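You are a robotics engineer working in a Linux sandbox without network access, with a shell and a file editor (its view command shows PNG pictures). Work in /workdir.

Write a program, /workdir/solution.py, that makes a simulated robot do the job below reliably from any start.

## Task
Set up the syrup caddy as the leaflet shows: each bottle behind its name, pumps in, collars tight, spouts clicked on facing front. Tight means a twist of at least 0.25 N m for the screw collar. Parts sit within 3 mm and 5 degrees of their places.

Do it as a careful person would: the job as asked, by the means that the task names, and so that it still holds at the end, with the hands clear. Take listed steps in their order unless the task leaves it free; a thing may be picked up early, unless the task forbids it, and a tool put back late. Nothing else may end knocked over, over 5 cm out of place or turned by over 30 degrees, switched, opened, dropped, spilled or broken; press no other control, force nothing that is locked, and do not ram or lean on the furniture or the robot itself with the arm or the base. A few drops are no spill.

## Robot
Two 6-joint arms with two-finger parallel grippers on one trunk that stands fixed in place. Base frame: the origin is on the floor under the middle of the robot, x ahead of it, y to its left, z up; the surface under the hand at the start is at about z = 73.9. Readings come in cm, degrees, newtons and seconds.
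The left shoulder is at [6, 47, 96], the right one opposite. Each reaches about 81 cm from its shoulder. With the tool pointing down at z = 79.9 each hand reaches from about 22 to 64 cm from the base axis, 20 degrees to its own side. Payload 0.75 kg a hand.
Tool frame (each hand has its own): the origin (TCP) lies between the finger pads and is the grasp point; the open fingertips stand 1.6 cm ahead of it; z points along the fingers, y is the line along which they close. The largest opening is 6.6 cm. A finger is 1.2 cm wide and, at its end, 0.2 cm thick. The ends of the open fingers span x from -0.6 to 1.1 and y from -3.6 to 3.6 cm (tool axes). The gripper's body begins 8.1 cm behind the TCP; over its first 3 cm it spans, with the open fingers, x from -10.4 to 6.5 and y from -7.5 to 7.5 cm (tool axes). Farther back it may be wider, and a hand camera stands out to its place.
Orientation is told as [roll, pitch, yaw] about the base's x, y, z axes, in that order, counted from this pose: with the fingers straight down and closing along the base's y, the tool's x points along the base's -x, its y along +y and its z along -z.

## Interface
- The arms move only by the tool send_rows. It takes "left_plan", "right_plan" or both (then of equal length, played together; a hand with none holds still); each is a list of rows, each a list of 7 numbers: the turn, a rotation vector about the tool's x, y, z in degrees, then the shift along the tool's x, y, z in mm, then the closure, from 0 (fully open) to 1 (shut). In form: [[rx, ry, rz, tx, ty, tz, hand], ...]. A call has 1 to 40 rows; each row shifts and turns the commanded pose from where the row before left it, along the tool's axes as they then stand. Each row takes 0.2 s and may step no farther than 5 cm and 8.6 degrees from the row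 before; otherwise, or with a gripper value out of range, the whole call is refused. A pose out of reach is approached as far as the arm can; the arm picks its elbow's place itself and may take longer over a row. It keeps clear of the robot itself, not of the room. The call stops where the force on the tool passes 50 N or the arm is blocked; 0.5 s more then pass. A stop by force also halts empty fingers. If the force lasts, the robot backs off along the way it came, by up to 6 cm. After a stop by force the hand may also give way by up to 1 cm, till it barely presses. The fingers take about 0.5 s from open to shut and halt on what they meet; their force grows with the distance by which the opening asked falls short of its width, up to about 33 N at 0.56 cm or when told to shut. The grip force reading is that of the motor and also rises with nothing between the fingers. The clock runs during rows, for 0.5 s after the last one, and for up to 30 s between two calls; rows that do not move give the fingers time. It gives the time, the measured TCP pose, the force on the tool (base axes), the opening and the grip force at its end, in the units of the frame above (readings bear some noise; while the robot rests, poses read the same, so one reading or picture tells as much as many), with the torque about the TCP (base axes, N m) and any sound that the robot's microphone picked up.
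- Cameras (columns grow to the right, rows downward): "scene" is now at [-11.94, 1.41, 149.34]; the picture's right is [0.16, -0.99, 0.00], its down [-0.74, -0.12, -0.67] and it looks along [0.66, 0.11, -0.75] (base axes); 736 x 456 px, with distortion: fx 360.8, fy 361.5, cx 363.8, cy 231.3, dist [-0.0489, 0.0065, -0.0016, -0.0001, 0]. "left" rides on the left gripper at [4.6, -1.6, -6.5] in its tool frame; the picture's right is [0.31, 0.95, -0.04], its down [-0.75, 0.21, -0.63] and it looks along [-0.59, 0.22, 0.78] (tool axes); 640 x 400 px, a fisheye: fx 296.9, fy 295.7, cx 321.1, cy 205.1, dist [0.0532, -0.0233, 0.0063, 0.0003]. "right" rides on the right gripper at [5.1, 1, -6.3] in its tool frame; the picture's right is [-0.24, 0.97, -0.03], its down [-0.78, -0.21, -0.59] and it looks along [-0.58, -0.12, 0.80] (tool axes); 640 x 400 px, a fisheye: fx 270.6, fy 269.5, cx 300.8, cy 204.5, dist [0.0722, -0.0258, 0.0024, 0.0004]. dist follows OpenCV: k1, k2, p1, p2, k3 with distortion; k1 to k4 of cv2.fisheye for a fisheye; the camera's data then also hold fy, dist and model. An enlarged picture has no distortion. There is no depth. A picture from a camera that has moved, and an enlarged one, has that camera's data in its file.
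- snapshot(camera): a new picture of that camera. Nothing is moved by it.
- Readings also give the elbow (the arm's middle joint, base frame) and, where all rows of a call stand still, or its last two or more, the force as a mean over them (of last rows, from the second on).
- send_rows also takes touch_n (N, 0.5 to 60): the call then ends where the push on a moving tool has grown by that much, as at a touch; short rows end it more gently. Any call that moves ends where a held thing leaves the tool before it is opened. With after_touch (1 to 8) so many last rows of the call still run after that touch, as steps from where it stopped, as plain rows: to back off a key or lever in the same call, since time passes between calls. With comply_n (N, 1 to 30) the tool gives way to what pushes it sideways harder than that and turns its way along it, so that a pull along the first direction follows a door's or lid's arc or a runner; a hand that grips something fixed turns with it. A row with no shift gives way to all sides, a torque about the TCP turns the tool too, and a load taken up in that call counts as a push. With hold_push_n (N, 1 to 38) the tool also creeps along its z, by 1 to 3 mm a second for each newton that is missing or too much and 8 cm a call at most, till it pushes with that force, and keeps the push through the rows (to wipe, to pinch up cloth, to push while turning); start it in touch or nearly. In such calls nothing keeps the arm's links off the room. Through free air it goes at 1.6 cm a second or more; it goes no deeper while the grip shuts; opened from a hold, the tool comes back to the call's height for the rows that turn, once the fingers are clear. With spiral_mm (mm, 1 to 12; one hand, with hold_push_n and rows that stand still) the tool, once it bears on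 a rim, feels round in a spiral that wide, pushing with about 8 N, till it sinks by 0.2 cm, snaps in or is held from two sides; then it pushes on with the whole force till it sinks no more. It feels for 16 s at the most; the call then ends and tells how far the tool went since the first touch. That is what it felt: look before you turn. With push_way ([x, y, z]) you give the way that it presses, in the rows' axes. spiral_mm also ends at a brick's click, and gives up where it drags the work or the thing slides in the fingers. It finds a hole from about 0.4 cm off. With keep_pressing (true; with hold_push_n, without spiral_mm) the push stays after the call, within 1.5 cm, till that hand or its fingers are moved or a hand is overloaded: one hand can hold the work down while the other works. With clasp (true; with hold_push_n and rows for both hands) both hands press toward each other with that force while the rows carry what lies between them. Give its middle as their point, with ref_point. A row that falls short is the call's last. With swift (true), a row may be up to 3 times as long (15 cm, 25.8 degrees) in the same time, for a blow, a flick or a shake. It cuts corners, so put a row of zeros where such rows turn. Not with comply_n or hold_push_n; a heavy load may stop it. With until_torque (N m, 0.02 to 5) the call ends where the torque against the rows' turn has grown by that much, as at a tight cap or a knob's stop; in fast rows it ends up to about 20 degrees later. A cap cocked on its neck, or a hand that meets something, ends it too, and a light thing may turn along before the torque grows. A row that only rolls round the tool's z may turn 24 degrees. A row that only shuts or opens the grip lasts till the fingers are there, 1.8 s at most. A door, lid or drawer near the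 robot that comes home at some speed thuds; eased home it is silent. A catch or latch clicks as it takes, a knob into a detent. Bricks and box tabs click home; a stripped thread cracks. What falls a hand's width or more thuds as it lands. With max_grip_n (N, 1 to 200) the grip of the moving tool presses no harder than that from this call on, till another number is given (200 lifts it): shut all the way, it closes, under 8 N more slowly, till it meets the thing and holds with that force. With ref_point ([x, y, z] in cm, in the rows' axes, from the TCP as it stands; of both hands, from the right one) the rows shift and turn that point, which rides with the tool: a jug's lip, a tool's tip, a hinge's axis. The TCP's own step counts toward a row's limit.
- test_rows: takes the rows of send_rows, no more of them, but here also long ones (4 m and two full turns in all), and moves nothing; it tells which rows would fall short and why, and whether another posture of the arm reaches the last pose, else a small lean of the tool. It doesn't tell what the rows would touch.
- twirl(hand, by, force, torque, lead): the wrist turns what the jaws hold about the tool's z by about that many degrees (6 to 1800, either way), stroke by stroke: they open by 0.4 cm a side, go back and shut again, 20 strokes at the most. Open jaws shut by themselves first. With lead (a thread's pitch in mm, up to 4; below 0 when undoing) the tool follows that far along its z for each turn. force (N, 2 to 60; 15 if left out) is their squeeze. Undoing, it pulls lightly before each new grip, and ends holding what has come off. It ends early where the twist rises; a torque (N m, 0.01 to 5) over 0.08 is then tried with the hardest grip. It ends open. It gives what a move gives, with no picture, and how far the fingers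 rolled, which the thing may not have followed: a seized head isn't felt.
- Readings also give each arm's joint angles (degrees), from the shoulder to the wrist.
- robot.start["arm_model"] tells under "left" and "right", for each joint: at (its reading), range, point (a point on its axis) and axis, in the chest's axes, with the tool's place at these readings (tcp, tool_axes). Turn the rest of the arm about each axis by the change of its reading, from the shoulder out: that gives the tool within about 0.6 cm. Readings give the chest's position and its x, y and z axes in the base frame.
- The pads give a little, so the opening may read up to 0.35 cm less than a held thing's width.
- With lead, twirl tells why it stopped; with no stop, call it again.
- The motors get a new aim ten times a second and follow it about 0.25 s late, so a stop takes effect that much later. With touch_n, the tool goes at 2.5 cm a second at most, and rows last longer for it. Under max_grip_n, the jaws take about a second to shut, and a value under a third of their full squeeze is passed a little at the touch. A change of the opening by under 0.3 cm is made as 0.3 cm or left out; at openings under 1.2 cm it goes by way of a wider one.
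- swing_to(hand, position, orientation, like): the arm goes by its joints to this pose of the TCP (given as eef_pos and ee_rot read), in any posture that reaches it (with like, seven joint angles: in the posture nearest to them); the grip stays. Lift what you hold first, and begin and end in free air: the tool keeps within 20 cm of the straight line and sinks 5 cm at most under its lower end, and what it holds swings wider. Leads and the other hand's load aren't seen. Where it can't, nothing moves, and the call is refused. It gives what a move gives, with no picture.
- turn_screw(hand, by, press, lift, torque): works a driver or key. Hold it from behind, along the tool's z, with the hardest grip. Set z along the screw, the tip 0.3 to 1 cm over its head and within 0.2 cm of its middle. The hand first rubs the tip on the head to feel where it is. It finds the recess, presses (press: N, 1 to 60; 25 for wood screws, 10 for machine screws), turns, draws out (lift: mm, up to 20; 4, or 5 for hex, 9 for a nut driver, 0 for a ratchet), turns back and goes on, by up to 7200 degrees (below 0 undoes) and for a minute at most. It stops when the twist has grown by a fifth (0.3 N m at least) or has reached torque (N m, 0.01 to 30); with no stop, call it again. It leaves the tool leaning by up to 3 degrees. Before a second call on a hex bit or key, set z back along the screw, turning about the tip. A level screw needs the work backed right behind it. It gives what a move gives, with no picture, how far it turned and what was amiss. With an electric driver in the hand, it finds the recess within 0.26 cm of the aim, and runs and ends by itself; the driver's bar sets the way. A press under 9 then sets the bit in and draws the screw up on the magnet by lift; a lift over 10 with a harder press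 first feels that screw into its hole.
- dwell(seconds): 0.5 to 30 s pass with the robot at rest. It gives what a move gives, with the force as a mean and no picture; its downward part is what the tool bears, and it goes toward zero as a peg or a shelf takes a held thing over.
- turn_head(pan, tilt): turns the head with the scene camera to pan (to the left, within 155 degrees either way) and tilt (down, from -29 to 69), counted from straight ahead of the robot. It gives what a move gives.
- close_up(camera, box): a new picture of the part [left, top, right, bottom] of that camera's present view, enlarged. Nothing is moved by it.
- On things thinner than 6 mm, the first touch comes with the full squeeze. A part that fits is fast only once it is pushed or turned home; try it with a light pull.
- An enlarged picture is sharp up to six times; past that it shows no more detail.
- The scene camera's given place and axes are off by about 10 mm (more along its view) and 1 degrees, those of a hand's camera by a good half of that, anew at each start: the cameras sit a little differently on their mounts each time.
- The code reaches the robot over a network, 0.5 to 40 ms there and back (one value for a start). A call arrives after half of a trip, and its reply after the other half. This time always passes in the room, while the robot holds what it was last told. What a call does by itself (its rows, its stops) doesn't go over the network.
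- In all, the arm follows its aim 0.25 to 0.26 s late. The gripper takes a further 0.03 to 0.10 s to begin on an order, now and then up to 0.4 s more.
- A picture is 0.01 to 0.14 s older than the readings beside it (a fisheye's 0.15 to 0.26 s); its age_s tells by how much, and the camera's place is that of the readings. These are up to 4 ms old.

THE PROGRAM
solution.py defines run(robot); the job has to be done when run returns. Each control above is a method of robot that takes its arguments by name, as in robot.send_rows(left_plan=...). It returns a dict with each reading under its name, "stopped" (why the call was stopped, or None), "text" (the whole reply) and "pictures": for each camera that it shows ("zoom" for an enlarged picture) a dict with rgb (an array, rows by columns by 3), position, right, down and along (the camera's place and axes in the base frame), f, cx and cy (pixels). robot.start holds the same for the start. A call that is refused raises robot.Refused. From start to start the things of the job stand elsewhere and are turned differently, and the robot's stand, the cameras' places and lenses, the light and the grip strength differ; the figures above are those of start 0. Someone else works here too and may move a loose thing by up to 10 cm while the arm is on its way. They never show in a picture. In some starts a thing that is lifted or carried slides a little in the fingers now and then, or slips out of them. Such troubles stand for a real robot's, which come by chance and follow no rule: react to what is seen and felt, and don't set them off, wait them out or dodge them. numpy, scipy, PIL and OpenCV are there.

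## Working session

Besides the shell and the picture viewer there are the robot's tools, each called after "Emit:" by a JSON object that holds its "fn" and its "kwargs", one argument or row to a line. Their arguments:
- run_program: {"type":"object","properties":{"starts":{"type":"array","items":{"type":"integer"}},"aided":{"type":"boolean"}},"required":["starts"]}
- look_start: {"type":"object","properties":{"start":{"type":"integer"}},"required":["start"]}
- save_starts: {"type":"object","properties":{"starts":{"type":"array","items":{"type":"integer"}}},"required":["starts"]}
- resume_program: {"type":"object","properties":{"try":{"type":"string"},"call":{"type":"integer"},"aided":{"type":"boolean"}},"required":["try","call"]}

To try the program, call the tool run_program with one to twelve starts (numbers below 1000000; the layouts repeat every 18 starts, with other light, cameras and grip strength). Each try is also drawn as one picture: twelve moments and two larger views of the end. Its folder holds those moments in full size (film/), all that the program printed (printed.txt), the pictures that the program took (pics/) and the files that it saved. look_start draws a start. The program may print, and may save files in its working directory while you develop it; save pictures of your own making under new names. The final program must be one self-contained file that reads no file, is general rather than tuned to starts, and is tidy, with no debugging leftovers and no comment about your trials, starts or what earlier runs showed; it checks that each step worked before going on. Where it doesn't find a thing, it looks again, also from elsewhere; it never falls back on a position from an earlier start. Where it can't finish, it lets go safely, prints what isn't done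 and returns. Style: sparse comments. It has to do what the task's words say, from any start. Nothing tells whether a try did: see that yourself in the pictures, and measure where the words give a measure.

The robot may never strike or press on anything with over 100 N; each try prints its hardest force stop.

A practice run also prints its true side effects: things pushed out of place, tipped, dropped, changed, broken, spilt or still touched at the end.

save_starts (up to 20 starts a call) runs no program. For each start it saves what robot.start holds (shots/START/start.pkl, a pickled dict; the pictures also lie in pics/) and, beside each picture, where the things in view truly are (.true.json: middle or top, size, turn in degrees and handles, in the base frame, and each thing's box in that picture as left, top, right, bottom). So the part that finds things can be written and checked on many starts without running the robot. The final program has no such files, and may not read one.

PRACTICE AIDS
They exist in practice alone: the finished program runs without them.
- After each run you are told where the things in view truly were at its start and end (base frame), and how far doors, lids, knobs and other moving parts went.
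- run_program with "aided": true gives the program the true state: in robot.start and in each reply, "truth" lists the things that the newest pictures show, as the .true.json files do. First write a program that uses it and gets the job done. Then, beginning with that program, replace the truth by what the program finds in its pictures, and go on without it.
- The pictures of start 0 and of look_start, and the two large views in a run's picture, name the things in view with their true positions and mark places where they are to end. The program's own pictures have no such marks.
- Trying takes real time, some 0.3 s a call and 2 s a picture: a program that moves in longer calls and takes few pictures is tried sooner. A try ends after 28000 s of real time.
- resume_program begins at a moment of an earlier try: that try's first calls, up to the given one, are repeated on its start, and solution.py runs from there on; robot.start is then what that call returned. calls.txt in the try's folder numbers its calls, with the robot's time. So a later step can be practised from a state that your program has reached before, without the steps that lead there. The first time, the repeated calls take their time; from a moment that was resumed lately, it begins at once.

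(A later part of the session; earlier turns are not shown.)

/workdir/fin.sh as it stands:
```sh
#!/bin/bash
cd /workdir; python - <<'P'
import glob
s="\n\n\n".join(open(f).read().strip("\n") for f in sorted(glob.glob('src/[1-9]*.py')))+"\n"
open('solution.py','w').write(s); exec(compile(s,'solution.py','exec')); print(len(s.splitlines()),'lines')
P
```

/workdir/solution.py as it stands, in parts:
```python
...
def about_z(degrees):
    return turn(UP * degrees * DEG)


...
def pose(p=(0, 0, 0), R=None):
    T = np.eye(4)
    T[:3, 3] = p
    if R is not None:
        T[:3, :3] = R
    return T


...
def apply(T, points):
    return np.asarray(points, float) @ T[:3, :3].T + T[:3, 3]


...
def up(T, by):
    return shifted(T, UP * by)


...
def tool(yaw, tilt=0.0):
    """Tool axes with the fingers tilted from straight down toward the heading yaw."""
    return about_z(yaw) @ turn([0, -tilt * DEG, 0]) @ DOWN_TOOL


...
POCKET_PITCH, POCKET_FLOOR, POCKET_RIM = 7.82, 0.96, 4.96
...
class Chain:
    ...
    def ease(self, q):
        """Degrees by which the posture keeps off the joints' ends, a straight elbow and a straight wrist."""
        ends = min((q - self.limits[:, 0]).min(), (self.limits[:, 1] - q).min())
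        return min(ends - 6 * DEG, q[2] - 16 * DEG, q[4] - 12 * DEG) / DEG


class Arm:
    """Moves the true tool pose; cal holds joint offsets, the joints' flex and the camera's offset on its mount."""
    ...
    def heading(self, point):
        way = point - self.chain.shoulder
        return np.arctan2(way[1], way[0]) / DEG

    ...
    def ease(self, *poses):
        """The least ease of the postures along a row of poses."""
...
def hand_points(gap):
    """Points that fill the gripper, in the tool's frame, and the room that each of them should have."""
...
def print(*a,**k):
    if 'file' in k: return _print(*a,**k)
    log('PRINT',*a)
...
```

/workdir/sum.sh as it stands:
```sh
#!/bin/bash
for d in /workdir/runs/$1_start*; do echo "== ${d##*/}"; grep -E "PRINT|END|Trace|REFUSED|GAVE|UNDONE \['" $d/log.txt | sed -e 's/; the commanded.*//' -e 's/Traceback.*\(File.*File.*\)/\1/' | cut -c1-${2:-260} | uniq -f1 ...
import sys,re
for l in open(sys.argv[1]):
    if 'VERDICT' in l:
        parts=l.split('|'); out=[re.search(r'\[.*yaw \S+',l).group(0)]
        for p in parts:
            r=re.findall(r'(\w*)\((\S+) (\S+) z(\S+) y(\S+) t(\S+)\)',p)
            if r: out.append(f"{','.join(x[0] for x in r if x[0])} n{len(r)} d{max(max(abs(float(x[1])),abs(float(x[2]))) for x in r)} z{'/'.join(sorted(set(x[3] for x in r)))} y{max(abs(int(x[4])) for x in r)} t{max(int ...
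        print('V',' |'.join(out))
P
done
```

```bash
cd /workdir; ./sum.sh 046 230 8; cut -c1-220 runs/046_start318/log.txt | head -90
```

```text
== 046_start318
47 PRINT fetch_caddy: the fingers missed the caddy
3 83 PRINT fetch_caddy: the right arm cannot reach [60. -4. 80.]
142 GAVE UP the right arm cannot reach [60. -4. 80.]
142 UNDONE ['3 bottles not behind their names', '3 pumps not in', '3 collars not tight', '3 spouts not clicked on facing front']
143 END real 306.33 cpu 36.89
V [60.6 -0.3 74.7] yaw 5.0 |rose,palm,melo n3 d8.3 z0.84 y29 t0 | n3 d2.7 z11.24 y0 t0 | n3 d6.0 z0.84 y0 t0 | n3 d12.2 z0.84 y175 t0
== 046_start324
930 END real 2047.52 cpu 120.4
V [31. -8.1 73.9] yaw 0.0 |palm,rose,melo n3 d0.1 z0.94 y1 t0 | n3 d0.1 z12.53 y0 t0 | n3 d0.1 z11.35 y0 t0 | n3 d0.1 z15.01 y3 t0
== 046_start325
985 END real 2246.74 cpu 114.38
V [30.9 -8. 73.7] yaw 0.0 |palm,melo,rose n3 d0.0 z0.96 y2 t0 | n3 d0.1 z12.60 y0 t0 | n3 d0.0 z11.38 y0 t0 | n3 d0.1 z14.94 y1 t0
== 046_start326
928 END real 2151.31 cpu 115.93
V [31. -8.1 73. ] yaw -7.0 |rose,melo,palm n3 d0.1 z1.04 y2 t0 | n2 d0.1 z12.66 y0 t0 | n3 d0.1 z11.44 y0 t0 | n3 d0.1 z15.03 y1 t0
== 046_start327
903 END real 2017.64 cpu 109.63
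V [30.5 -7.7 73.7] yaw 0.0 |melo,rose,palm n3 d0.1 z1.02 y2 t0 | n3 d0.1 z12.60 y0 t0 | n3 d0.1 z11.45 y0 t0 | n3 d0.1 z15.08 y1 t0
== 046_start328
954 END real 2121.29 cpu 110.78
V [31. -7.8 73. ] yaw -1.0 |rose,melo,palm n3 d0.1 z1.06 y2 t0 | n3 d0.1 z12.60 y0 t0 | n3 d0.1 z11.47 y0 t0 | n3 d0.1 z15.04 y1 t0
== 046_start329
984 END real 2233.04 cpu 116.68
V [30.4 -8.1 73.9] yaw 0.0 |melo,rose,palm n3 d0.1 z0.95 y2 t0 | n3 d0.1 z12.50 y0 t0 | n3 d0.1 z11.36 y0 t0 | n3 d0.1 z15.05 y1 t0
== 046_start330
948 END real 2089.86 cpu 114.33
V [29.3 -7.2 74.8] yaw 2.0 |melo,rose,palm n3 d0.1 z0.97 y2 t0 | n3 d0.2 z12.58 y0 t0 | n3 d0.1 z11.33 y0 t0 | n3 d0.1 z15.00 y1 t0
== 046_start331
871 END real 1902.67 cpu 110.48
V [30.1 -7.7 73.6] yaw 0.0 |rose,melo,palm n3 d0.1 z1.00 y2 t0 | n3 d0.1 z12.60 y0 t0 | n3 d0.1 z11.40 y0 t0 | n3 d0.1 z15.00 y1 t0
== 046_start332
860 END real 1865.14 cpu 103.23
V [29.4 -7.4 73.9] yaw -1.0 |melo,rose,palm n3 d0.2 z1.03 y2 t0 | n3 d0.2 z12.59 y0 t0 | n3 d0.2 z11.38 y0 t0 | n3 d0.1 z14.97 y1 t0
== 046_start333
161 PRINT add_part: the left arm was stopped: stopped in row 6 (left hand): the held thing left the tool
914 END real 1969.46 cpu 113.22
V [30.8 -7.5 73.2] yaw 1.0 |palm,melo,rose n3 d0.1 z0.93 y2 t0 | n3 d0.1 z12.49 y0 t0 | n3 d0.1 z11.31 y0 t0 | n3 d0.1 z14.95 y1 t0
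== 046_start334
899 END real 2008.21 cpu 115.21
V [30.5 -7.5 73.6] yaw 1.0 |palm,melo,rose n3 d0.1 z1.09 y2 t0 | n3 d0.1 z12.69 y0 t0 | n3 d0.1 z11.46 y0 t0 | n3 d0.1 z15.01 y1 t0
7 jaws 4.6 4.59 0.0s
9 jaws 4.6 4.59 0.0s
10 FETCH_CADDY
12 confirm caddy True [58.04 -1.36 69.04] yaw 2.8 lean 0.3 | true [53.5 -2.8 74.7] yaw 2 tilt 0 12 0.3s
12 scan caddy 1 of 1 rests 1 pic 11 3.1s
13 see new_stance caddy 1 [13] sc 0.79 seen 1.00 x [0.01 -0.01 -0.02] [0. -0. -0.] [58.05 -1.37 69.02] yaw 2.8 lean 0.3 | true [53.5 -2.8 74.7] yaw 2 tilt 0 0.4s
13 calibrate 0.95 73.6 [54.84 -1.6 73.6 ] yaw 2.8 lean 0.0 0.0s
13 refresh 0 lost [] 0.0s
15 confirm stand True [59.79 -27.02 73.62] yaw -8.6 lean 0.3 15 0.2s
15 scan stand 1 of 1 rests 1 pic 14 1.3s
17 confirm pump True [66.59 -22.2 84.53] yaw -0.0 lean 0.6 | true [65.2 -23.3 85.38] yaw -116 tilt 0 17 0.1s
18 confirm pump True [65.78 -27.89 84.51] yaw -0.0 lean 0.8 | true [64.4 -29. 85.38] yaw 19 tilt 0 18 0.1s
19 confirm pump True [64.84 -33.53 84.56] yaw -0.0 lean 0.2 | true [63.5 -34.6 85.38] yaw -85 tilt 0 19 0.2s
19 scan pump 3 of 3 rests 1 pic 16 1.4s
21 confirm bottle True [53.73 18.31 74.1 ] yaw 34.3 lean 0.0 | true [52.3 16.9 75.5] yaw -146 tilt 0 21 0.1s
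22 confirm bottle True [53.83 27. 74.13] yaw 15.7 lean 0.2 | true [52.5 25.5 75.5] yaw 106 tilt 0 22 0.1s
23 confirm bottle True [50.73 32.39 74.11] yaw 15.5 lean 0.1 | true [49.5 30.9 75.5] yaw 15 tilt 0 23 0.1s
23 scan bottle 3 of 3 rests 1 pic 20 7.8s
23 SIGHT_CADDY
28 see sight_caddy caddy 1 [28] sc 0.67 seen 0.69 x [-1.13 -0.94 0.85] [-0.4 -0.8 -0.7] [53.74 -2.56 74.45] yaw 2.2 lean 0.9 | true [53.5 -2.8 74.7] yaw 2 tilt 0 0.2s
28 calibrate 0.95 74.12 [53.38 -2.4 74.12] yaw 2.3 lean 0.0 0.1s
31 see sight_caddy caddy 1 [31] sc 0.72 seen 0.73 x [-0.3 0.25 0.04] [0.2 0.1 0.7] [53.08 -2.15 74.16] yaw 2.9 lean 0.3 | true [53.5 -2.8 74.7] yaw 2 tilt 0 0.3s
31 calibrate 0.95 74.44 [53.28 -2.51 74.44] yaw 2.4 lean 0.0 0.2s
34 see sight_caddy caddy 1 [34] sc 0.70 seen 0.77 x [-0.03 -0.09 0.02] [-0.1 -0. -0. ] [53.25 -2.6 74.46] yaw 2.4 lean 0.1 | true [53.5 -2.8 74.7] yaw 2 tilt 0 0.3s
34 calibrate 0.95 74.61 [53.15 -2.56 74.61] yaw 2.4 lean 0.0 0.3s
38 see look caddy 1 [38] sc 0.81 seen 1.00 x [0.02 0.01 0. ] [0. 0. 0.] [53.17 -2.54 74.61] yaw 2.4 lean 0.0 | true [53.5 -2.8 74.7] yaw 2 tilt 0 0.2s
39 drag [44.65 -2.56 74.61] yaw 2.4 lean 0.0 [31. -8. 74.61] yaw 0.0 lean 0.0 0.2s
43 see fetch_caddy caddy 1 [43] sc 0.74 seen 0.68 x [-0.01 -0.01 0.04] [0. 0.4 -0.1] [53.12 -2.56 74.65] yaw 2.4 lean 0.4 | true [53.5 -2.8 74.7] yaw 2 tilt 0 0.1s
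46 glide [[1 -7 17] [10 6 26] [1 -3 -20]]
47 jaws 0 0.0 0.0s
47 PRINT fetch_caddy: the fingers missed the caddy
49 jaws 1.6 1.58 0.0s
53 FETCH_CADDY
54 see new_stance caddy 1 [54] sc 0.21 seen 1.00 x [5.05 2.36 0.26] [1.5 -0.6 -0.5] [58.22 -0.13 74.87] yaw 2.0 lean 1.6 | true [60.6 -0.3 74.7] yaw 5 tilt 0 0.4s
56 confirm caddy True [60.27 -0.13 74.64] yaw 5.4 lean 0.1 | true [60.6 -0.3 74.7] yaw 5 tilt 0 56 0.2s
56 scan caddy 1 of 1 rests 1 pic 55 2.4s
57 see new_stance caddy 1 [57] sc 0.80 seen 1.00 x [0. -0.01 -0.01] [-0. 0.1 -0. ] [60.27 -0.14 74.64] yaw 5.4 lean 0.2 | true [60.6 -0.3 74.7] yaw 5 tilt 0 0.3s
57 calibrate 0.95 74.62 [60.34 -0.16 74.62] yaw 5.4 lean 0.0 0.4s
59 refresh 7 lost [('stand', array([59.79, -27.02, 73.62]))] 0.5s
61 confirm stand True [57.85 -27.79 74.67] yaw -9.1 lean 0.2 61 0.2s
61 scan stand 1 of 1 rests 1 pic 60 1.0s
61 SIGHT_CADDY
66 see sight_caddy caddy 1 [66] sc 0.68 seen 0.74 x [-0.07 0.04 -0.03] [-0.1 0.3 0. ] [60.26 -0.13 74.59] yaw 5.4 lean 0.3 | true [60.6 -0.3 74.7] yaw 5 tilt 0 0.3s
66 calibrate 0.94 74.75 [60.31 -0.21 74.75] yaw 5.5 lean 0.0 0.3s
69 see sight_caddy caddy 1 [69] sc 0.72 seen 0.78 x [-0.02 -0.04 -0.01] [-0.1 0. -0. ] [60.29 -0.26 74.75] yaw 5.5 lean 0.1 | true [60.6 -0.3 74.7] yaw 5 tilt 0 0.2s
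69 calibrate 0.94 74.77 [60.25 -0.25 74.77] yaw 5.5 lean 0.0 0.3s
72 see sight_caddy caddy 1 [72] sc 0.69 seen 0.76 x [0.01 0.03 0.03] [0. 0. 0.1] [60.26 -0.22 74.81] yaw 5.5 lean 0.0 | true [60.6 -0.3 74.7] yaw 5 tilt 0 0.3s
72 calibrate 0.94 74.76 [60.27 -0.22 74.76] yaw 5.5 lean 0.0 0.4s
76 see look caddy 1 [76] sc 0.81 seen 1.00 x [0.02 0.01 0. ] [0. 0. 0.] [60.3 -0.21 74.76] yaw 5.5 lean 0.0 | true [60.6 -0.3 74.7] yaw 5 tilt 0 0.2s
77 drag [49.45 -2.13 74.76] yaw 3.4 lean 0.0 [31. -8. 74.76] yaw 0.0 lean 0.0 0.2s
81 see fetch_caddy caddy 1 [81] sc 0.63 seen 0.41 x [0.04 -0.03 0.01] [0. 0.3 0.3] [60.3 -0.25 74.77] yaw 5.8 lean 0.3 | true [60.6 -0.3 74.7] yaw 5 tilt 0 0.1s
83 glide [[0 7 13] [1 4 45]]
83 PRINT fetch_caddy: the right arm cannot reach [60. -4. 80.]
86 FETCH_CADDY
87 see new_stance caddy 1 [87] sc 0.80 seen 1.00 x [0.02 0.01 -0.01] [-0.1 0.1 -0. ] [60.3 -0.22 74.75] yaw 5.5 lean 0.1 | true [60.6 -0.3 74.7] yaw 5 tilt 0 0.4s
87 calibrate 0.94 74.76 [60.3 -0.24 74.76] yaw 5.5 lean 0.0 0.5s
89 refresh 7 lost [] 0.5s
89 SIGHT_CADDY
94 see sight_caddy caddy 1 [94] sc 0.68 seen 0.76 x [-0.09 0.04 0. ] [-0.1 0.4 -0. ] [60.2 -0.2 74.77] yaw 5.5 lean 0.5 | true [60.6 -0.3 74.7] yaw 5 tilt 0 0.3s
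94 calibrate 0.94 74.83 [60.25 -0.24 74.83] yaw 5.5 lean 0.0 0.6s
97 see sight_caddy caddy 1 [97] sc 0.72 seen 0.79 x [0.04 -0. 0.01] [0. -0.1 0.1] [60.3 -0.24 74.84] yaw 5.6 lean 0.1 | true [60.6 -0.3 74.7] yaw 5 tilt 0 0.3s
97 calibrate 0.94 74.82 [60.25 -0.22 74.82] yaw 5.5 lean 0.0 0.6s
100 see sight_caddy caddy 1 [100] sc 0.68 seen 0.74 x [0.03 0.02 -0.01] [0.1 -0.1 0. ] [60.29 -0.2 74.82] yaw 5.6 lean 0.1 | true [60.6 -0.3 74.7] yaw 5 tilt 0 0.3s
100 calibrate 0.94 74.8 [60.28 -0.21 74.8 ] yaw 5.6 lean 0.0 0.7s
104 see look caddy 1 [104] sc 0.81 seen 1.00 x [0.03 -0.01 0. ] [0. 0. -0.] [60.31 -0.22 74.8 ] yaw 5.5 lean 0.0 | true [60.6 -0.3 74.7] yaw 5 tilt 0 0.2s
105 drag [49.46 -2.12 74.8 ] yaw 3.4 lean 0.0 [31. -8. 74.8] yaw 0.0 lean 0.0 0.2s
109 see fetch_caddy caddy 1 [109] sc 0.64 seen 0.39 x [0.06 -0.01 0.04] [0.1 0.2 0.3] [60.33 -0.22 74.85] yaw 5.8 lean 0.2 | true [60.6 -0.3 74.7] yaw 5 tilt 0 0.1s
111 glide [[6 -16 -5] [2 8 4]]
111 PRINT fetch_caddy: the right arm cannot reach [60. -4. 80.]
114 FETCH_CADDY
115 see new_stance caddy 1 [115] sc 0.80 seen 1.00 x [0.02 -0.01 -0. ] [-0. 0.1 -0. ] [60.3 -0.22 74.8 ] yaw 5.5 lean 0.1 | true [60.6 -0.3 74.7] yaw 5 tilt 0 0.3s
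115 calibrate 0.94 74.81 [60.31 -0.23 74.81] yaw 5.5 lean 0.0 0.8s
117 refresh 7 lost [] 0.5s
117 SIGHT_CADDY
122 see sight_caddy caddy 1 [122] sc 0.68 seen 0.74 x [-0.01 -0.03 -0.02] [-0.2 0.3 -0.1] [60.29 -0.27 74.79] yaw 5.5 lean 0.3 | true [60.6 -0.3 74.7] yaw 5 tilt 0 0.3s
122 calibrate 0.94 74.85 [60.28 -0.24 74.85] yaw 5.5 lean 0.0 0.8s
125 see sight_caddy caddy 1 [125] sc 0.72 seen 0.75 x [-0.01 -0.01 0.01] [0. 0. 0.] [60.27 -0.24 74.85] yaw 5.6 lean 0.0 | true [60.6 -0.3 74.7] yaw 5 tilt 0 0.3s
125 calibrate 0.94 74.85 [60.28 -0.24 74.85] yaw 5.5 lean 0.0 0.9s
128 see sight_caddy caddy 1 [128] sc 0.68 seen 0.75 x [0.01 -0.02 -0.01] [-0.1 -0.1 -0.2] [60.29 -0.27 74.84] yaw 5.4 lean 0.1 | true [60.6 -0.3 74.7] yaw 5 tilt 0 0.3s
128 calibrate 0.94 74.84 [60.27 -0.25 74.84] yaw 5.5 lean 0.0 0.9s
132 see look caddy 1 [132] sc 0.81 seen 1.00 x [0.03 0.02 0. ] [0. 0. 0.] [60.3 -0.23 74.84] yaw 5.5 lean 0.0 | true [60.6 -0.3 74.7] yaw 5 tilt 0 0.2s
133 drag [49.45 -2.16 74.84] yaw 3.4 lean 0.0 [31. -8. 74.84] yaw 0.0 lean 0.0 0.2s
137 see fetch_caddy caddy 1 [137] sc 0.64 seen 0.39 x [0.03 0.01 0.01] [0.1 0.2 0.2] [60.29 -0.23 74.85] yaw 5.7 lean 0.2 | true [60.6 -0.3 74.7] yaw 5 tilt 0 0.1s
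139 glide [[9 19 22] [1 -11 1]]
139 PRINT fetch_caddy: the right arm cannot reach [60. -4. 80.]
142 GAVE UP the right arm cannot reach [60. -4. 80.]
142 CHECKPOINT end
142 UNDONE ['3 bottles not behind their names', '3 pumps not in', '3 collars not tight', '3 spouts not clicked on facing front']
143 VERDICT [60.6 -0.3 74.7] yaw 5.0 lean 0.0 bottle rose(-6.8 3.0 z0.84 y29 t0) palm(-5.8 -3.3 z0.84 y11 t0) melo(-8.3 2.3 z0.84 y10 t0) | p pump (-0.1 2.7 z11.24 y0 t0) (1.3 0.8 z11.24 y-0 t0) (2.6 -1.0 z11.24 y0 t0) |
143 END real 306.33 cpu 36.89
```

View /workdir/runs/046_start318/film.png

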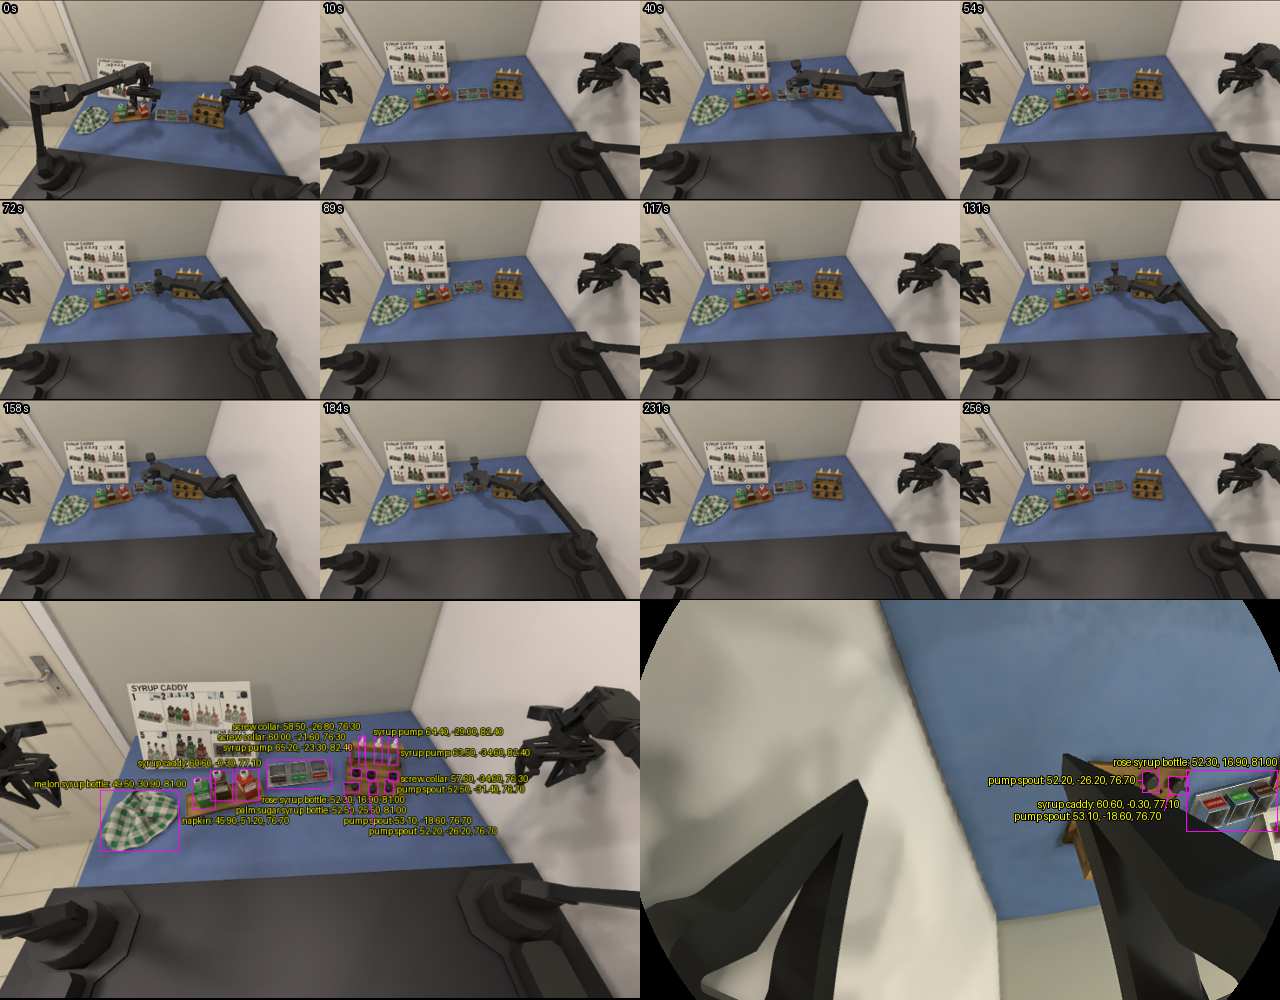

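```bash
cd /workdir && sed -n 1,290p src/40_arm.py
```

```text
class Trouble(Exception):
    """A step has not worked."""


def eased(length, speed):
    """The share of a way that is behind after each row, for a gentle start and stop."""
    for n in itertools.count(1):
        k = np.arange(n)
        steps = np.minimum(speed, np.minimum(0.6 * (k + 1) ** 1.5, 0.12 * (n - k) ** 2))
        if steps.sum() >= length:
            return np.cumsum(steps) / steps.sum()


class Chain:
    """The kinematics of one arm, from the model that the robot gives."""

    USED = [0, 1, 3, 4, 5, 6]

    def __init__(self, model, chest):
        self.at, self.limits = np.radians(model["at"])[self.USED], np.radians(model["range"])[self.USED]
        self.points = np.array(model["point"])[self.USED] + chest
        self.axes = unit(np.array(model["axis"])[self.USED])
        u, _, vt = np.linalg.svd(np.array(model["tool_axes"]).T)
        self.home = pose(np.array(model["tcp"]) + chest, u @ vt)
        self.shoulder = self.points[1]

    def frames(self, q):
        T, points, axes = np.eye(4), [], []
        for point, axis, angle in zip(self.points, self.axes, q - self.at):
            points.append(T[:3, :3] @ point + T[:3, 3])
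            axes.append(T[:3, :3] @ axis)
            R = turn(axis * angle)
            T = T @ pose(point - R @ point, R)
        return T @ self.home, np.array(points), np.array(axes)

    def forward(self, q):
        return self.frames(q)[0]

    def jacobian(self, q):
        T, points, axes = self.frames(q)
        return T, np.vstack([np.cross(axes, T[:3, 3] - points).T, axes.T])

    def weight_torques(self, q, load=0.0):
        """A rough reckoning of what the joints bear, in N m."""
        T, points, axes = self.frames(q)
        tip = T[:3, 3]
        masses = [(1, 0.8, (points[1] + 2 * points[2]) / 3), (2, 0.7, (points[2] + points[4]) / 2),
                  (4, 0.75, (points[4] + tip) / 2), (5, 0.1, apply(T, [-8, 0, -10])), (5, load, tip)]
        lever = sum(kg * (at - points) * (np.arange(6) <= last)[:, None] for last, kg, at in masses)
        return 0.0981 * (lever[:, 0] * axes[:, 1] - lever[:, 1] * axes[:, 0])

    def inverse(self, goal, q):
        """The joint angles near q that give the pose, or None."""
        q, scale = np.array(q, float), np.array([1, 1, 1, 20, 20, 20])
        for _ in range(40):
            T, J = self.jacobian(q)
            miss = np.r_[goal[:3, 3] - T[:3, 3], turn_of(goal[:3, :3] @ T[:3, :3].T)] * scale
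            if np.abs(miss).max() < 1e-3:
                return q
            J = J * scale[:, None]
            dq = np.linalg.solve(J.T @ J + 0.05 * np.eye(6), J.T @ miss)
            q += dq * min(1.0, 0.35 / np.abs(dq).max())
        return None

    def ease(self, q):
        """Degrees by which the posture keeps off the joints' ends, a straight elbow and a straight wrist."""
        ends = min((q - self.limits[:, 0]).min(), (self.limits[:, 1] - q).min())
        return min(ends - 6 * DEG, q[2] - 16 * DEG, q[4] - 12 * DEG) / DEG


class Arm:
    """Moves the true tool pose; cal holds joint offsets, the joints' flex and the camera's offset on its mount."""

    SAG = -np.array([0, 0.15, 0.14, 1.2, 0.7, 0]) * DEG
    FRICTION = np.array([0.15, 0.05, 0.4, 0.12, 0.15, 0.15]) * DEG
    LOAD_FRICTION = np.array([0, 0.095, 0, 0, 0, 0]) * DEG
    GIVE = np.array([0.2, 0.21, 0.21, 1.0, 0.41, 7.5]) * DEG
    FLEX = np.array([0, 0, 0, -0.2, -0.5, 0]) * DEG

    def __init__(self, robot, hand):
        self.robot, self.hand = robot, hand
        start = robot.start
        self.side = 1 if hand == "left" else -1
        self.chain = Chain(start["arm_model"][hand], np.array(start["chest position"]))
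        self.cal = np.zeros(18)
        self.closure = self.load = 0.0
        self.parked, self.heard = False, ""
        self.read(start)
        self.aim = self.q.copy()
        self.mount = inv(self.told) @ View(start["pictures"][hand]).T

    def read(self, reply):
        def get(name):
            return reply[self.hand + "_" + name]

        R = Rotation.from_euler("xyz", get("ee_rot"), degrees=True).as_matrix() @ DOWN_TOOL
        self.told = pose(get("eef_pos"), R)
        rough = np.radians(get("joint angles"))[Chain.USED]
        fine = self.chain.inverse(self.told, rough)
        self.q = rough if fine is None or np.abs(fine - rough).max() > DEG else fine
        self.gap, self.force, self.moment = get("finger_gap"), np.array(get("force")), np.array(get("moment"))
        self.heard += str(reply.get("heard") or "")
        return reply

    def bend(self, q, cal=None):
        cal = self.cal if cal is None else cal
        return cal[:6] + (self.FLEX + cal[6:12]) * self.chain.weight_torques(q, self.load)

    @property
    def T(self):
        return self.chain.forward(self.q + self.bend(self.q))

    @property
    def twist(self):
        return -self.moment @ self.told[:3, 2]

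    def camera(self, q, cal):
        return self.chain.forward(q + self.bend(q, cal)) @ step(cal[12:]) @ self.mount

    def heading(self, point):
        way = point - self.chain.shoulder
        return np.arctan2(way[1], way[0]) / DEG

    def solve(self, T, near=None):
        """The readings at which the tool truly has the pose T, or None."""
        if near is None:
            near = np.array([self.heading(apply(T, -20 * UP)) * DEG * self.chain.axes[0, 2], 0.2, 1.6, 0, 1.1, 0])
            now, _, axes = self.chain.frames(near)
            near[5] = wrap(yaw_of(T[:3, :3] @ now[:3, :3].T)) * DEG * np.sign(axes[5, 2])
        q = self.chain.inverse(T, near)
        if q is None:
            return None
        q = q - self.bend(q - self.bend(q))
        return q if self.chain.ease(q) > 0 else None

    def ease(self, *poses):
        """The least ease of the postures along a row of poses."""
        q, least = None, np.inf
        for T in poses:
            q = self.solve(T, q)
            if q is None:
                return -1.0
            least = min(least, self.chain.ease(q))
        return least

    def burden(self, T, load):
        """What the shoulder bears in a pose that is within reach, in N m."""
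        return self.chain.weight_torques(self.solve(T), load)[1]

    def allowed(self, *poses):
        """Asks the robot whether the arm keeps clear of its body on the way through poses that are within reach."""
        first, *later = [self.solve(T) for T in poses]
        frames = [self.chain.forward(q + self.lead(q)) for q in [*np.linspace(self.q, first, 7), *later]]
        moves = [inv(a) @ b for a, b in zip(frames, frames[1:])]
        rows = [np.r_[turn_of(move[:3, :3]) / DEG, 10 * move[:3, 3], 0].tolist() for move in moves]
        return "robot's body" not in self.robot.test_rows(**{self.hand + "_plan": rows})["text"]

    def lead(self, q, way=0):
        """How far the aim must lie off q to hold each joint (way 0) or to keep it moving (way 1 or -1)."""
        torque = self.chain.weight_torques(q, self.load)
        return self.SAG * torque + way * (self.FRICTION + self.LOAD_FRICTION * np.abs(torque))

    def swing(self, q):
        """Goes by the joints; afterwards the pose that the robot aims at is known again."""
        self.aim = q + self.lead(q)
        T = self.chain.forward(self.aim)
        angles = Rotation.from_matrix(T[:3, :3] @ DOWN_TOOL).as_euler("xyz", degrees=True)
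        try:
            self.read(self.robot.swing_to(hand=self.hand, position=T[:3, 3].tolist(), orientation=angles.tolist(),
                                          like=np.insert(self.aim / DEG, 2, 0).tolist()))
        except self.robot.Refused:
            self.aim = self.q + self.lead(self.q)

    def send(self, aims, rest=0, **options):
        rows, last = [], self.chain.forward(self.aim)
        for aim in aims:
            T = self.chain.forward(aim)
            move = inv(last) @ T
            spin = turn_of(move[:3, :3])
            n = int(max(norm(move[:3, 3]) / 4.8, norm(spin) / DEG / 8.4)) + 1
            rows += [[*spin / n / DEG, *turn(-spin * i / n) @ move[:3, 3] * 10 / n] for i in range(n)]
            last, self.aim, self.parked = T, aim, False
        rows = [[*map(float, row), float(self.closure)] for row in rows + [[0] * 6] * rest]
        for i in range(0, len(rows), 40):
            reply = self.read(self.robot.send_rows(**{self.hand + "_plan": rows[i:i + 40]}, **options))
            if reply["stopped"] or any("out of reach" in key for key in reply):
                self.swing(self.q)
                raise Trouble(f"the {self.hand} arm was stopped: {reply['stopped'] or 'out of reach'}")

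    def follow(self, path, extra=0):
        """Leads each joint by its friction along the path, then takes the lead off so that nothing creeps."""
        aims, turned, way = [], self.q.copy(), np.zeros(6)
        for q in path:
            moves = (np.abs(q - turned) > 0.06 * DEG) | ((q - turned) * way > 0)
            way, turned = np.where(moves, np.sign(q - turned), way), np.where(moves, q, turned)
            aims.append(q + self.lead(q, way) + extra)
        self.send(aims + aims[-1:] + [path[-1] + self.lead(path[-1], 0.4 * way) + extra])

    def effort(self, q, to):
        """The length in cm that a move of the joints counts for; the shoulder lifts slowly at a long reach."""
        heavy = max(self.chain.weight_torques(q, self.load)[1] - 8, 0)
        return max(0.5 * np.abs(to - q).max(), (0.5 + 0.4 * heavy) * (q - to)[1]) / DEG

    def plan(self, poses, speed):
        """Readings along straight lines through the poses, speed in cm a row."""
        a, path, marks = self.T, [self.q], [0.0]
        for b in poses:
            shift, spin = b[:3, 3] - a[:3, 3], turn_of(b[:3, :3] @ a[:3, :3].T)
            length = max(norm(shift), 0.5 * norm(spin) / DEG, 1e-3)
            n = int(length / 1.3) + 1
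            for t in np.arange(1, n + 1) / n:
                q = self.solve(pose(a[:3, 3] + t * shift, turn(t * spin) @ a[:3, :3]), path[-1])
                if q is None:
                    raise Trouble(f"the {self.hand} arm cannot reach {b[:3, 3].round()}")
                marks.append(marks[-1] + max(length / n, self.effort(path[-1], q)))
                path.append(q)
            a = b
        stops = eased(marks[-1], speed) * marks[-1]
        return np.transpose([np.interp(stops, marks, angles) for angles in np.transpose(path)])

    def move(self, *poses, speed=3.8):
        self.follow(self.plan(poses, speed))

    def glide(self, poses, most=0.8):
        """Goes slowly from pose to pose, making up for the lag of the step before; yields how far it is off each."""
        extra = np.zeros(6)
        for T in poses:
            path = self.plan([T], 0.7)
            self.follow(path, extra)
            extra = np.clip(extra + 0.8 * (path[-1] - self.q), -most * DEG, most * DEG)
            yield (self.T - T)[:3, 3]

    def travel(self, goal):
        """Turns all joints evenly to the goal, through free air."""
        q = self.solve(goal)
        if q is None:
            raise Trouble(f"the {self.hand} arm cannot reach {goal[:3, 3].round()}")
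        length = max(norm(goal[:3, 3] - self.T[:3, 3]), 1.1 * self.effort(self.q, q))
        self.follow([self.q + t * (q - self.q) for t in eased(length, 3.8)])
        self.swing(q)

    def settle(self, goal, within, point=(0, 0, 0), tries=5):
        """Works a point of the tool onto its goal, joint by joint, against their friction. Only in free air."""
        extra = np.zeros(6)
        for _ in range(tries):
            T = self.T
            at = apply(T, point)
            miss = np.r_[apply(goal, point) - at, turn_of(goal[:3, :3] @ T[:3, :3].T)]
            scale = 1 / np.array([within, within, 2 * within, *[0.5 * DEG + 0.1 * within] * 3])
            if norm((miss * scale)[:3]) < 1 and norm((miss * scale)[3:]) < 1:
                return
            J = self.chain.jacobian(self.q)[1]
            J[:3] += np.cross(J[3:].T, at - T[:3, 3]).T
            J, miss = J * scale[:, None], miss * scale

            def use(joints):
                dq = np.zeros(6)
                dq[joints] = np.linalg.lstsq(J[:, joints], miss, rcond=None)[0]
                return norm(J @ dq - miss) ** 2 + norm(J * 0.08 * DEG * (dq != 0)) ** 2, dq

            choices = [list(c) for n in range(1, 7) for c in itertools.combinations(range(6), n)]
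            dq = min(map(use, choices), key=lambda c: c[0])[1]
            wanted, way = self.q + dq, np.sign(dq)
            aim = wanted + extra + self.lead(wanted, way)
            self.send([aim - 0.4 * dq, aim, aim, wanted + 0.5 * extra + self.lead(wanted, 0.4 * way)])
            extra = np.clip(extra + 0.5 * (wanted - self.q), -0.4 * DEG, 0.4 * DEG)

    def press(self, q, newtons, point):
        """Bears straight down on a point from the posture q."""
        _, points, axes = self.chain.frames(q)
        aim = q + self.lead(q) - self.GIVE * newtons * np.cross(axes, point - points)[:, 2] / 100
        self.send([(self.aim + aim) / 2, aim], rest=1)

    def roll(self, degrees, **options):
        """Turns the wrist slowly, the way of a screw going in; tells whether it went all the way."""
        T, _, axes = self.chain.frames(self.q)
        way = np.eye(6)[5] * (axes[5] @ T[:3, 2]) * DEG
        try:
            self.send([self.aim + way * a for a in np.linspace(0, degrees, (abs(degrees) + 5) // 3)[1:]], **options)
        except Trouble:
            return False
        return True

    def jaws(self, gap):
        self.closure = float(np.clip(1 - gap / 6.6, 0, 1))
        self.send([], rest=1)
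```

```bash
cd /workdir && grep -n "POCKET" src/35_shapes.py | head; sed -n '/^class Caddy/,/^class /p' src/35_shapes.py; sed -n '/^def hand_points/,/^$/p' src/*.py; sed -n '/^def tool/,/^$/p' src/10_geom.py; sed -n '/^class Finger/,/^$/p' src/35_shapes.py; grep -h "missed the caddy\|not where it was seen\|did not see the caddy" runs/0[34]*/printed.txt runs/0[34]*/log.txt | cut -c1-100 | sed 's/^[0-9]* PRINT //' | sort | uniq -c; ls -d runs/0[34]* | wc -l
```

```text
2:POCKET_PITCH, POCKET_FLOOR, POCKET_RIM = 7.82, 0.96, 4.96
70:        for y in (-POCKET_PITCH, 0, POCKET_PITCH):
71:            self.solids.append(box([-3.11, y - 3.11, 0], [3.11, y + 3.11, POCKET_RIM]))
72:            rows += [level_frame(-a, a, y - a, y + a, POCKET_RIM, (8, 8), kind, 0.6)
74:            rows += [line([i, y + j, 0.87], [i, y + j, POCKET_RIM], 4, weight=0.3)
class Caddy(Shape):
    name, tone, core, reach = "caddy", ANY, UP * 2.5, 7
    upright = resting(0, yaws=range(-45, 46, 15))
    points = lattice([-4.55, -12.1, 0], [4.55, 12.1, 0], 1.5)

    def __init__(self):
        self.solids = [box([-4.55, -12.1, 0], [4.55, 12.1, 0.87])]
        rows = [level_frame(-4.55, 4.55, -12.1, 12.1, z, (12, 30), ANY, w) for z, w in ((0, 0.3), (0.87, 0.6))]
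        for y in (-POCKET_PITCH, 0, POCKET_PITCH):
            self.solids.append(box([-3.11, y - 3.11, 0], [3.11, y + 3.11, POCKET_RIM]))
            rows += [level_frame(-a, a, y - a, y + a, POCKET_RIM, (8, 8), kind, 0.6)
                     for a, kind in ((3.11, LIGHT), (2.875, DARK))]
            rows += [line([i, y + j, 0.87], [i, y + j, POCKET_RIM], 4, weight=0.3)
                     for i in (-3.11, 3.11) for j in (-3.11, 3.11)]
            rows.append(upright_frame(-3.15, y - 2.7, y + 2.7, 1.6, 4.18, (5, 9), TINT))
        self.rows = np.vstack(rows)


class Stand(Shape):
def hand_points(gap):
    """Points that fill the gripper, in the tool's frame, and the room that each of them should have."""
    layers = [(1.6, -0.1, 0.9, 0, 0.25), (0.8, -0.4, 1.0, 0.1, 0.6), (0, -0.7, 1.2, 0.15, 0.9),
              (-1.1, -1.1, 1.4, 0.25, 1.4), (-2.3, -2.1, 1.8, 0.4, 3.3), (-4, -2.1, 1.9, 0.5, 3.5), (-6, -2.8, 1.9, 0.7, 3.5)]
    finger = np.vstack([lattice([x0, gap / 2 + y0, z], [x1, gap / 2 + y1, z], 1.2) for z, x0, x1, y0, y1 in layers])
    points = np.vstack([finger, finger * [1, -1, 1], lattice([-2.5, -7.5, -11], [2, 7.5, -8.1], 2.3),
                        lattice([4, -3, -9], [6.7, 3, -5.2], 2), lattice([-10.8, -2.6, -12], [-4.5, 2.6, -8.1], 2.2),
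                        hoops((4.5, -14), (4.5, -18), (5, -23))])
    return points, np.clip(0.3 + 0.18 * (1.6 - points[:, 2]), 0.3, 1.8)

def tool(yaw, tilt=0.0):
    """Tool axes with the fingers tilted from straight down toward the heading yaw."""
    return about_z(yaw) @ turn([0, -tilt * DEG, 0]) @ DOWN_TOOL
class Finger(Shape):
    solids = [Hull([[0.86, 0, 1.6], [0.86, 0.22, 1.6], [-0.12, 0, 1.6], [-0.12, 0.22, 1.6], [-3.2, 0.8, -7],
                    [1.1, 0.8, -7], [1.9, 2.4, -3.5], [-1.9, 2.4, -3.5], [1.9, 2.4, -7]]),
              box([-2.1, 1.7, -8], [1.8, 3.5, -2.2])]
    rows = np.vstack([line([0.86, 0, 1.6], [-0.12, 0, 1.6], 8, [0, -0.3, 1], DARK),
                      line([-0.12, 0, 1.6], [-2.11, 0.54, -4], 16, [-1, 0, 0], DARK),
                      line([0.86, 0.22, 1.6], [1.55, 1.68, -1.8], 16, [0.5, 1, 0], DARK)])

      1 248 GAVE UP the bottle is not where it was seen
      1 560 GAVE UP the seat of the bottle is not where it was seen
      4 add_part: the bottle is not where it was seen
      1 add_part: the collar is not where it was seen
      7 add_part: the seat of the bottle is not where it was seen
      1 add_part: the spout is not where it was seen
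      1 fetch_caddy: the caddy is not where it was seen
      2 fetch_caddy: the fingers missed the caddy
78
```

```bash
cd /workdir && ./fin.sh && cp solution.py /tmp/sol.py && ls shots | head -3 && cat > t2.py <<'EOF'
import sys,pickle,types,glob
sys.path.insert(0,'/tmp')
from sol import *
st=pickle.load(open(sorted(glob.glob('shots/*/start.pkl'))[0],'rb'))
rb=types.SimpleNamespace(start=st)
L,R=Arm(rb,'left'),Arm(rb,'right')
print(R.chain.shoulder, np.degrees(R.chain.limits).round())
table=74
def hold(tilt,y=-POCKET_PITCH/2):
    return pose(np.array([-2.5,y,POCKET_RIM]),tool(0,tilt))@pose([-1.5,0,1.4])
pts,w=hand_points(0)
for tilt in (30,38,45,50,55): print(tilt,'lowest of hand rel. to TCP',(pts@tool(0,tilt).T)[:,2].min().round(1),(pts@(tool(0,tilt)@about_z(180)).T)[:,2].min().round(1),(pts@(tool(0,tilt)@about_z(90)).T)[:,2].min().round(1), 'tcp z',hold(tilt)[2,3].round(1))
def maxx(f):
    return max([x for x in np.arange(45,85,0.5) if f(x)] or [0])
for y in (-20,-12,-6,0,6):
  for yaw in (-20,0,20):
    C=lambda x: pose([x,y,table],about_z(yaw))
    out=[]
    for arm,yy in ((R,-3.9),(R,-10.8),(L,3.9),(L,10.8)):
        out.append([maxx(lambda x: arm.ease(C(x)@hold(t,yy),up(C(x)@hold(t,yy),6))>2) for t in (45,55)])
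    def hook(x,arm,t):
        p=apply(C(x),[0,7.82*arm.side,4]); T=pose(p,tool(arm.heading(p),t)); return T
    out.append([maxx(lambda x: arm.ease(hook(x,arm,t),up(hook(x,arm,t),6))>2) for arm in (R,L) for t in (35,45)])
    print(y,yaw,[[float(v) for v in o] for o in out])
EOF
python t2.py
```

```text
2208 lines
0
1
10
[  6.   -47.01  95.98] [[-175.  175.]
 [-104.   70.]
 [   2.  178.]
 [-175.  175.]
 [-105.  126.]
 [-175.  175.]]
30 lowest of hand rel. to TCP -1.8 -1.4 -1.5 tcp z 4.5
38 lowest of hand rel. to TCP -1.8 -1.3 -1.4 tcp z 4.8
45 lowest of hand rel. to TCP -1.8 -1.9 -1.3 tcp z 5.0
50 lowest of hand rel. to TCP -1.8 -3.1 -1.2 tcp z 5.2
55 lowest of hand rel. to TCP -2.5 -4.2 -1.5 tcp z 5.4
-20 -20 [[70.0, 70.5], [75.5, 76.5], [0.0, 0.0], [0.0, 0.0], [74.5, 76.0, 0.0, 0.0]]
-20 0 [[72.5, 73.5], [75.0, 76.0], [0.0, 0.0], [0.0, 0.0], [72.0, 73.5, 0.0, 0.0]]
-20 20 [[72.0, 0.0], [71.5, 0.0], [0.0, 0.0], [0.0, 0.0], [69.0, 71.0, 0.0, 46.0]]
-12 -20 [[64.5, 64.5], [71.5, 72.0], [0.0, 46.0], [52.0, 53.5], [71.5, 73.5, 48.5, 51.0]]
-12 0 [[68.0, 69.0], [72.0, 73.0], [0.0, 0.0], [50.5, 51.0], [69.0, 71.0, 52.0, 54.5]]
-12 20 [[68.5, 56.0], [69.0, 0.0], [0.0, 0.0], [0.0, 0.0], [66.0, 68.0, 54.0, 56.5]]
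-6 -20 [[59.0, 58.5], [67.5, 67.5], [54.0, 55.0], [58.5, 59.5], [68.5, 70.5, 54.5, 57.0]]
-6 0 [[63.5, 64.5], [68.5, 69.5], [49.0, 49.0], [58.5, 59.0], [66.0, 68.0, 57.5, 60.0]]
-6 20 [[65.0, 66.5], [66.5, 53.5], [0.0, 0.0], [54.0, 53.0], [63.0, 65.0, 60.0, 62.5]]
0 -20 [[51.0, 49.5], [61.5, 61.5], [60.0, 61.5], [63.0, 59.0], [64.5, 67.0, 59.5, 61.5]]
0 0 [[57.5, 58.0], [64.5, 65.0], [57.5, 58.0], [64.5, 65.0], [62.5, 64.5, 62.5, 64.5]]
0 20 [[60.0, 61.5], [63.0, 64.5], [51.0, 49.5], [62.0, 61.5], [59.5, 61.5, 64.5, 67.0]]
6 -20 [[0.0, 0.0], [54.0, 52.5], [65.0, 66.5], [66.5, 53.5], [60.0, 62.5, 63.0, 65.0]]
6 0 [[49.0, 49.0], [58.5, 59.0], [63.5, 64.5], [68.5, 69.5], [57.5, 60.0, 66.0, 68.0]]
6 20 [[54.0, 55.0], [58.0, 59.5], [59.0, 58.5], [67.5, 67.5], [54.5, 57.0, 68.5, 70.5]]
```

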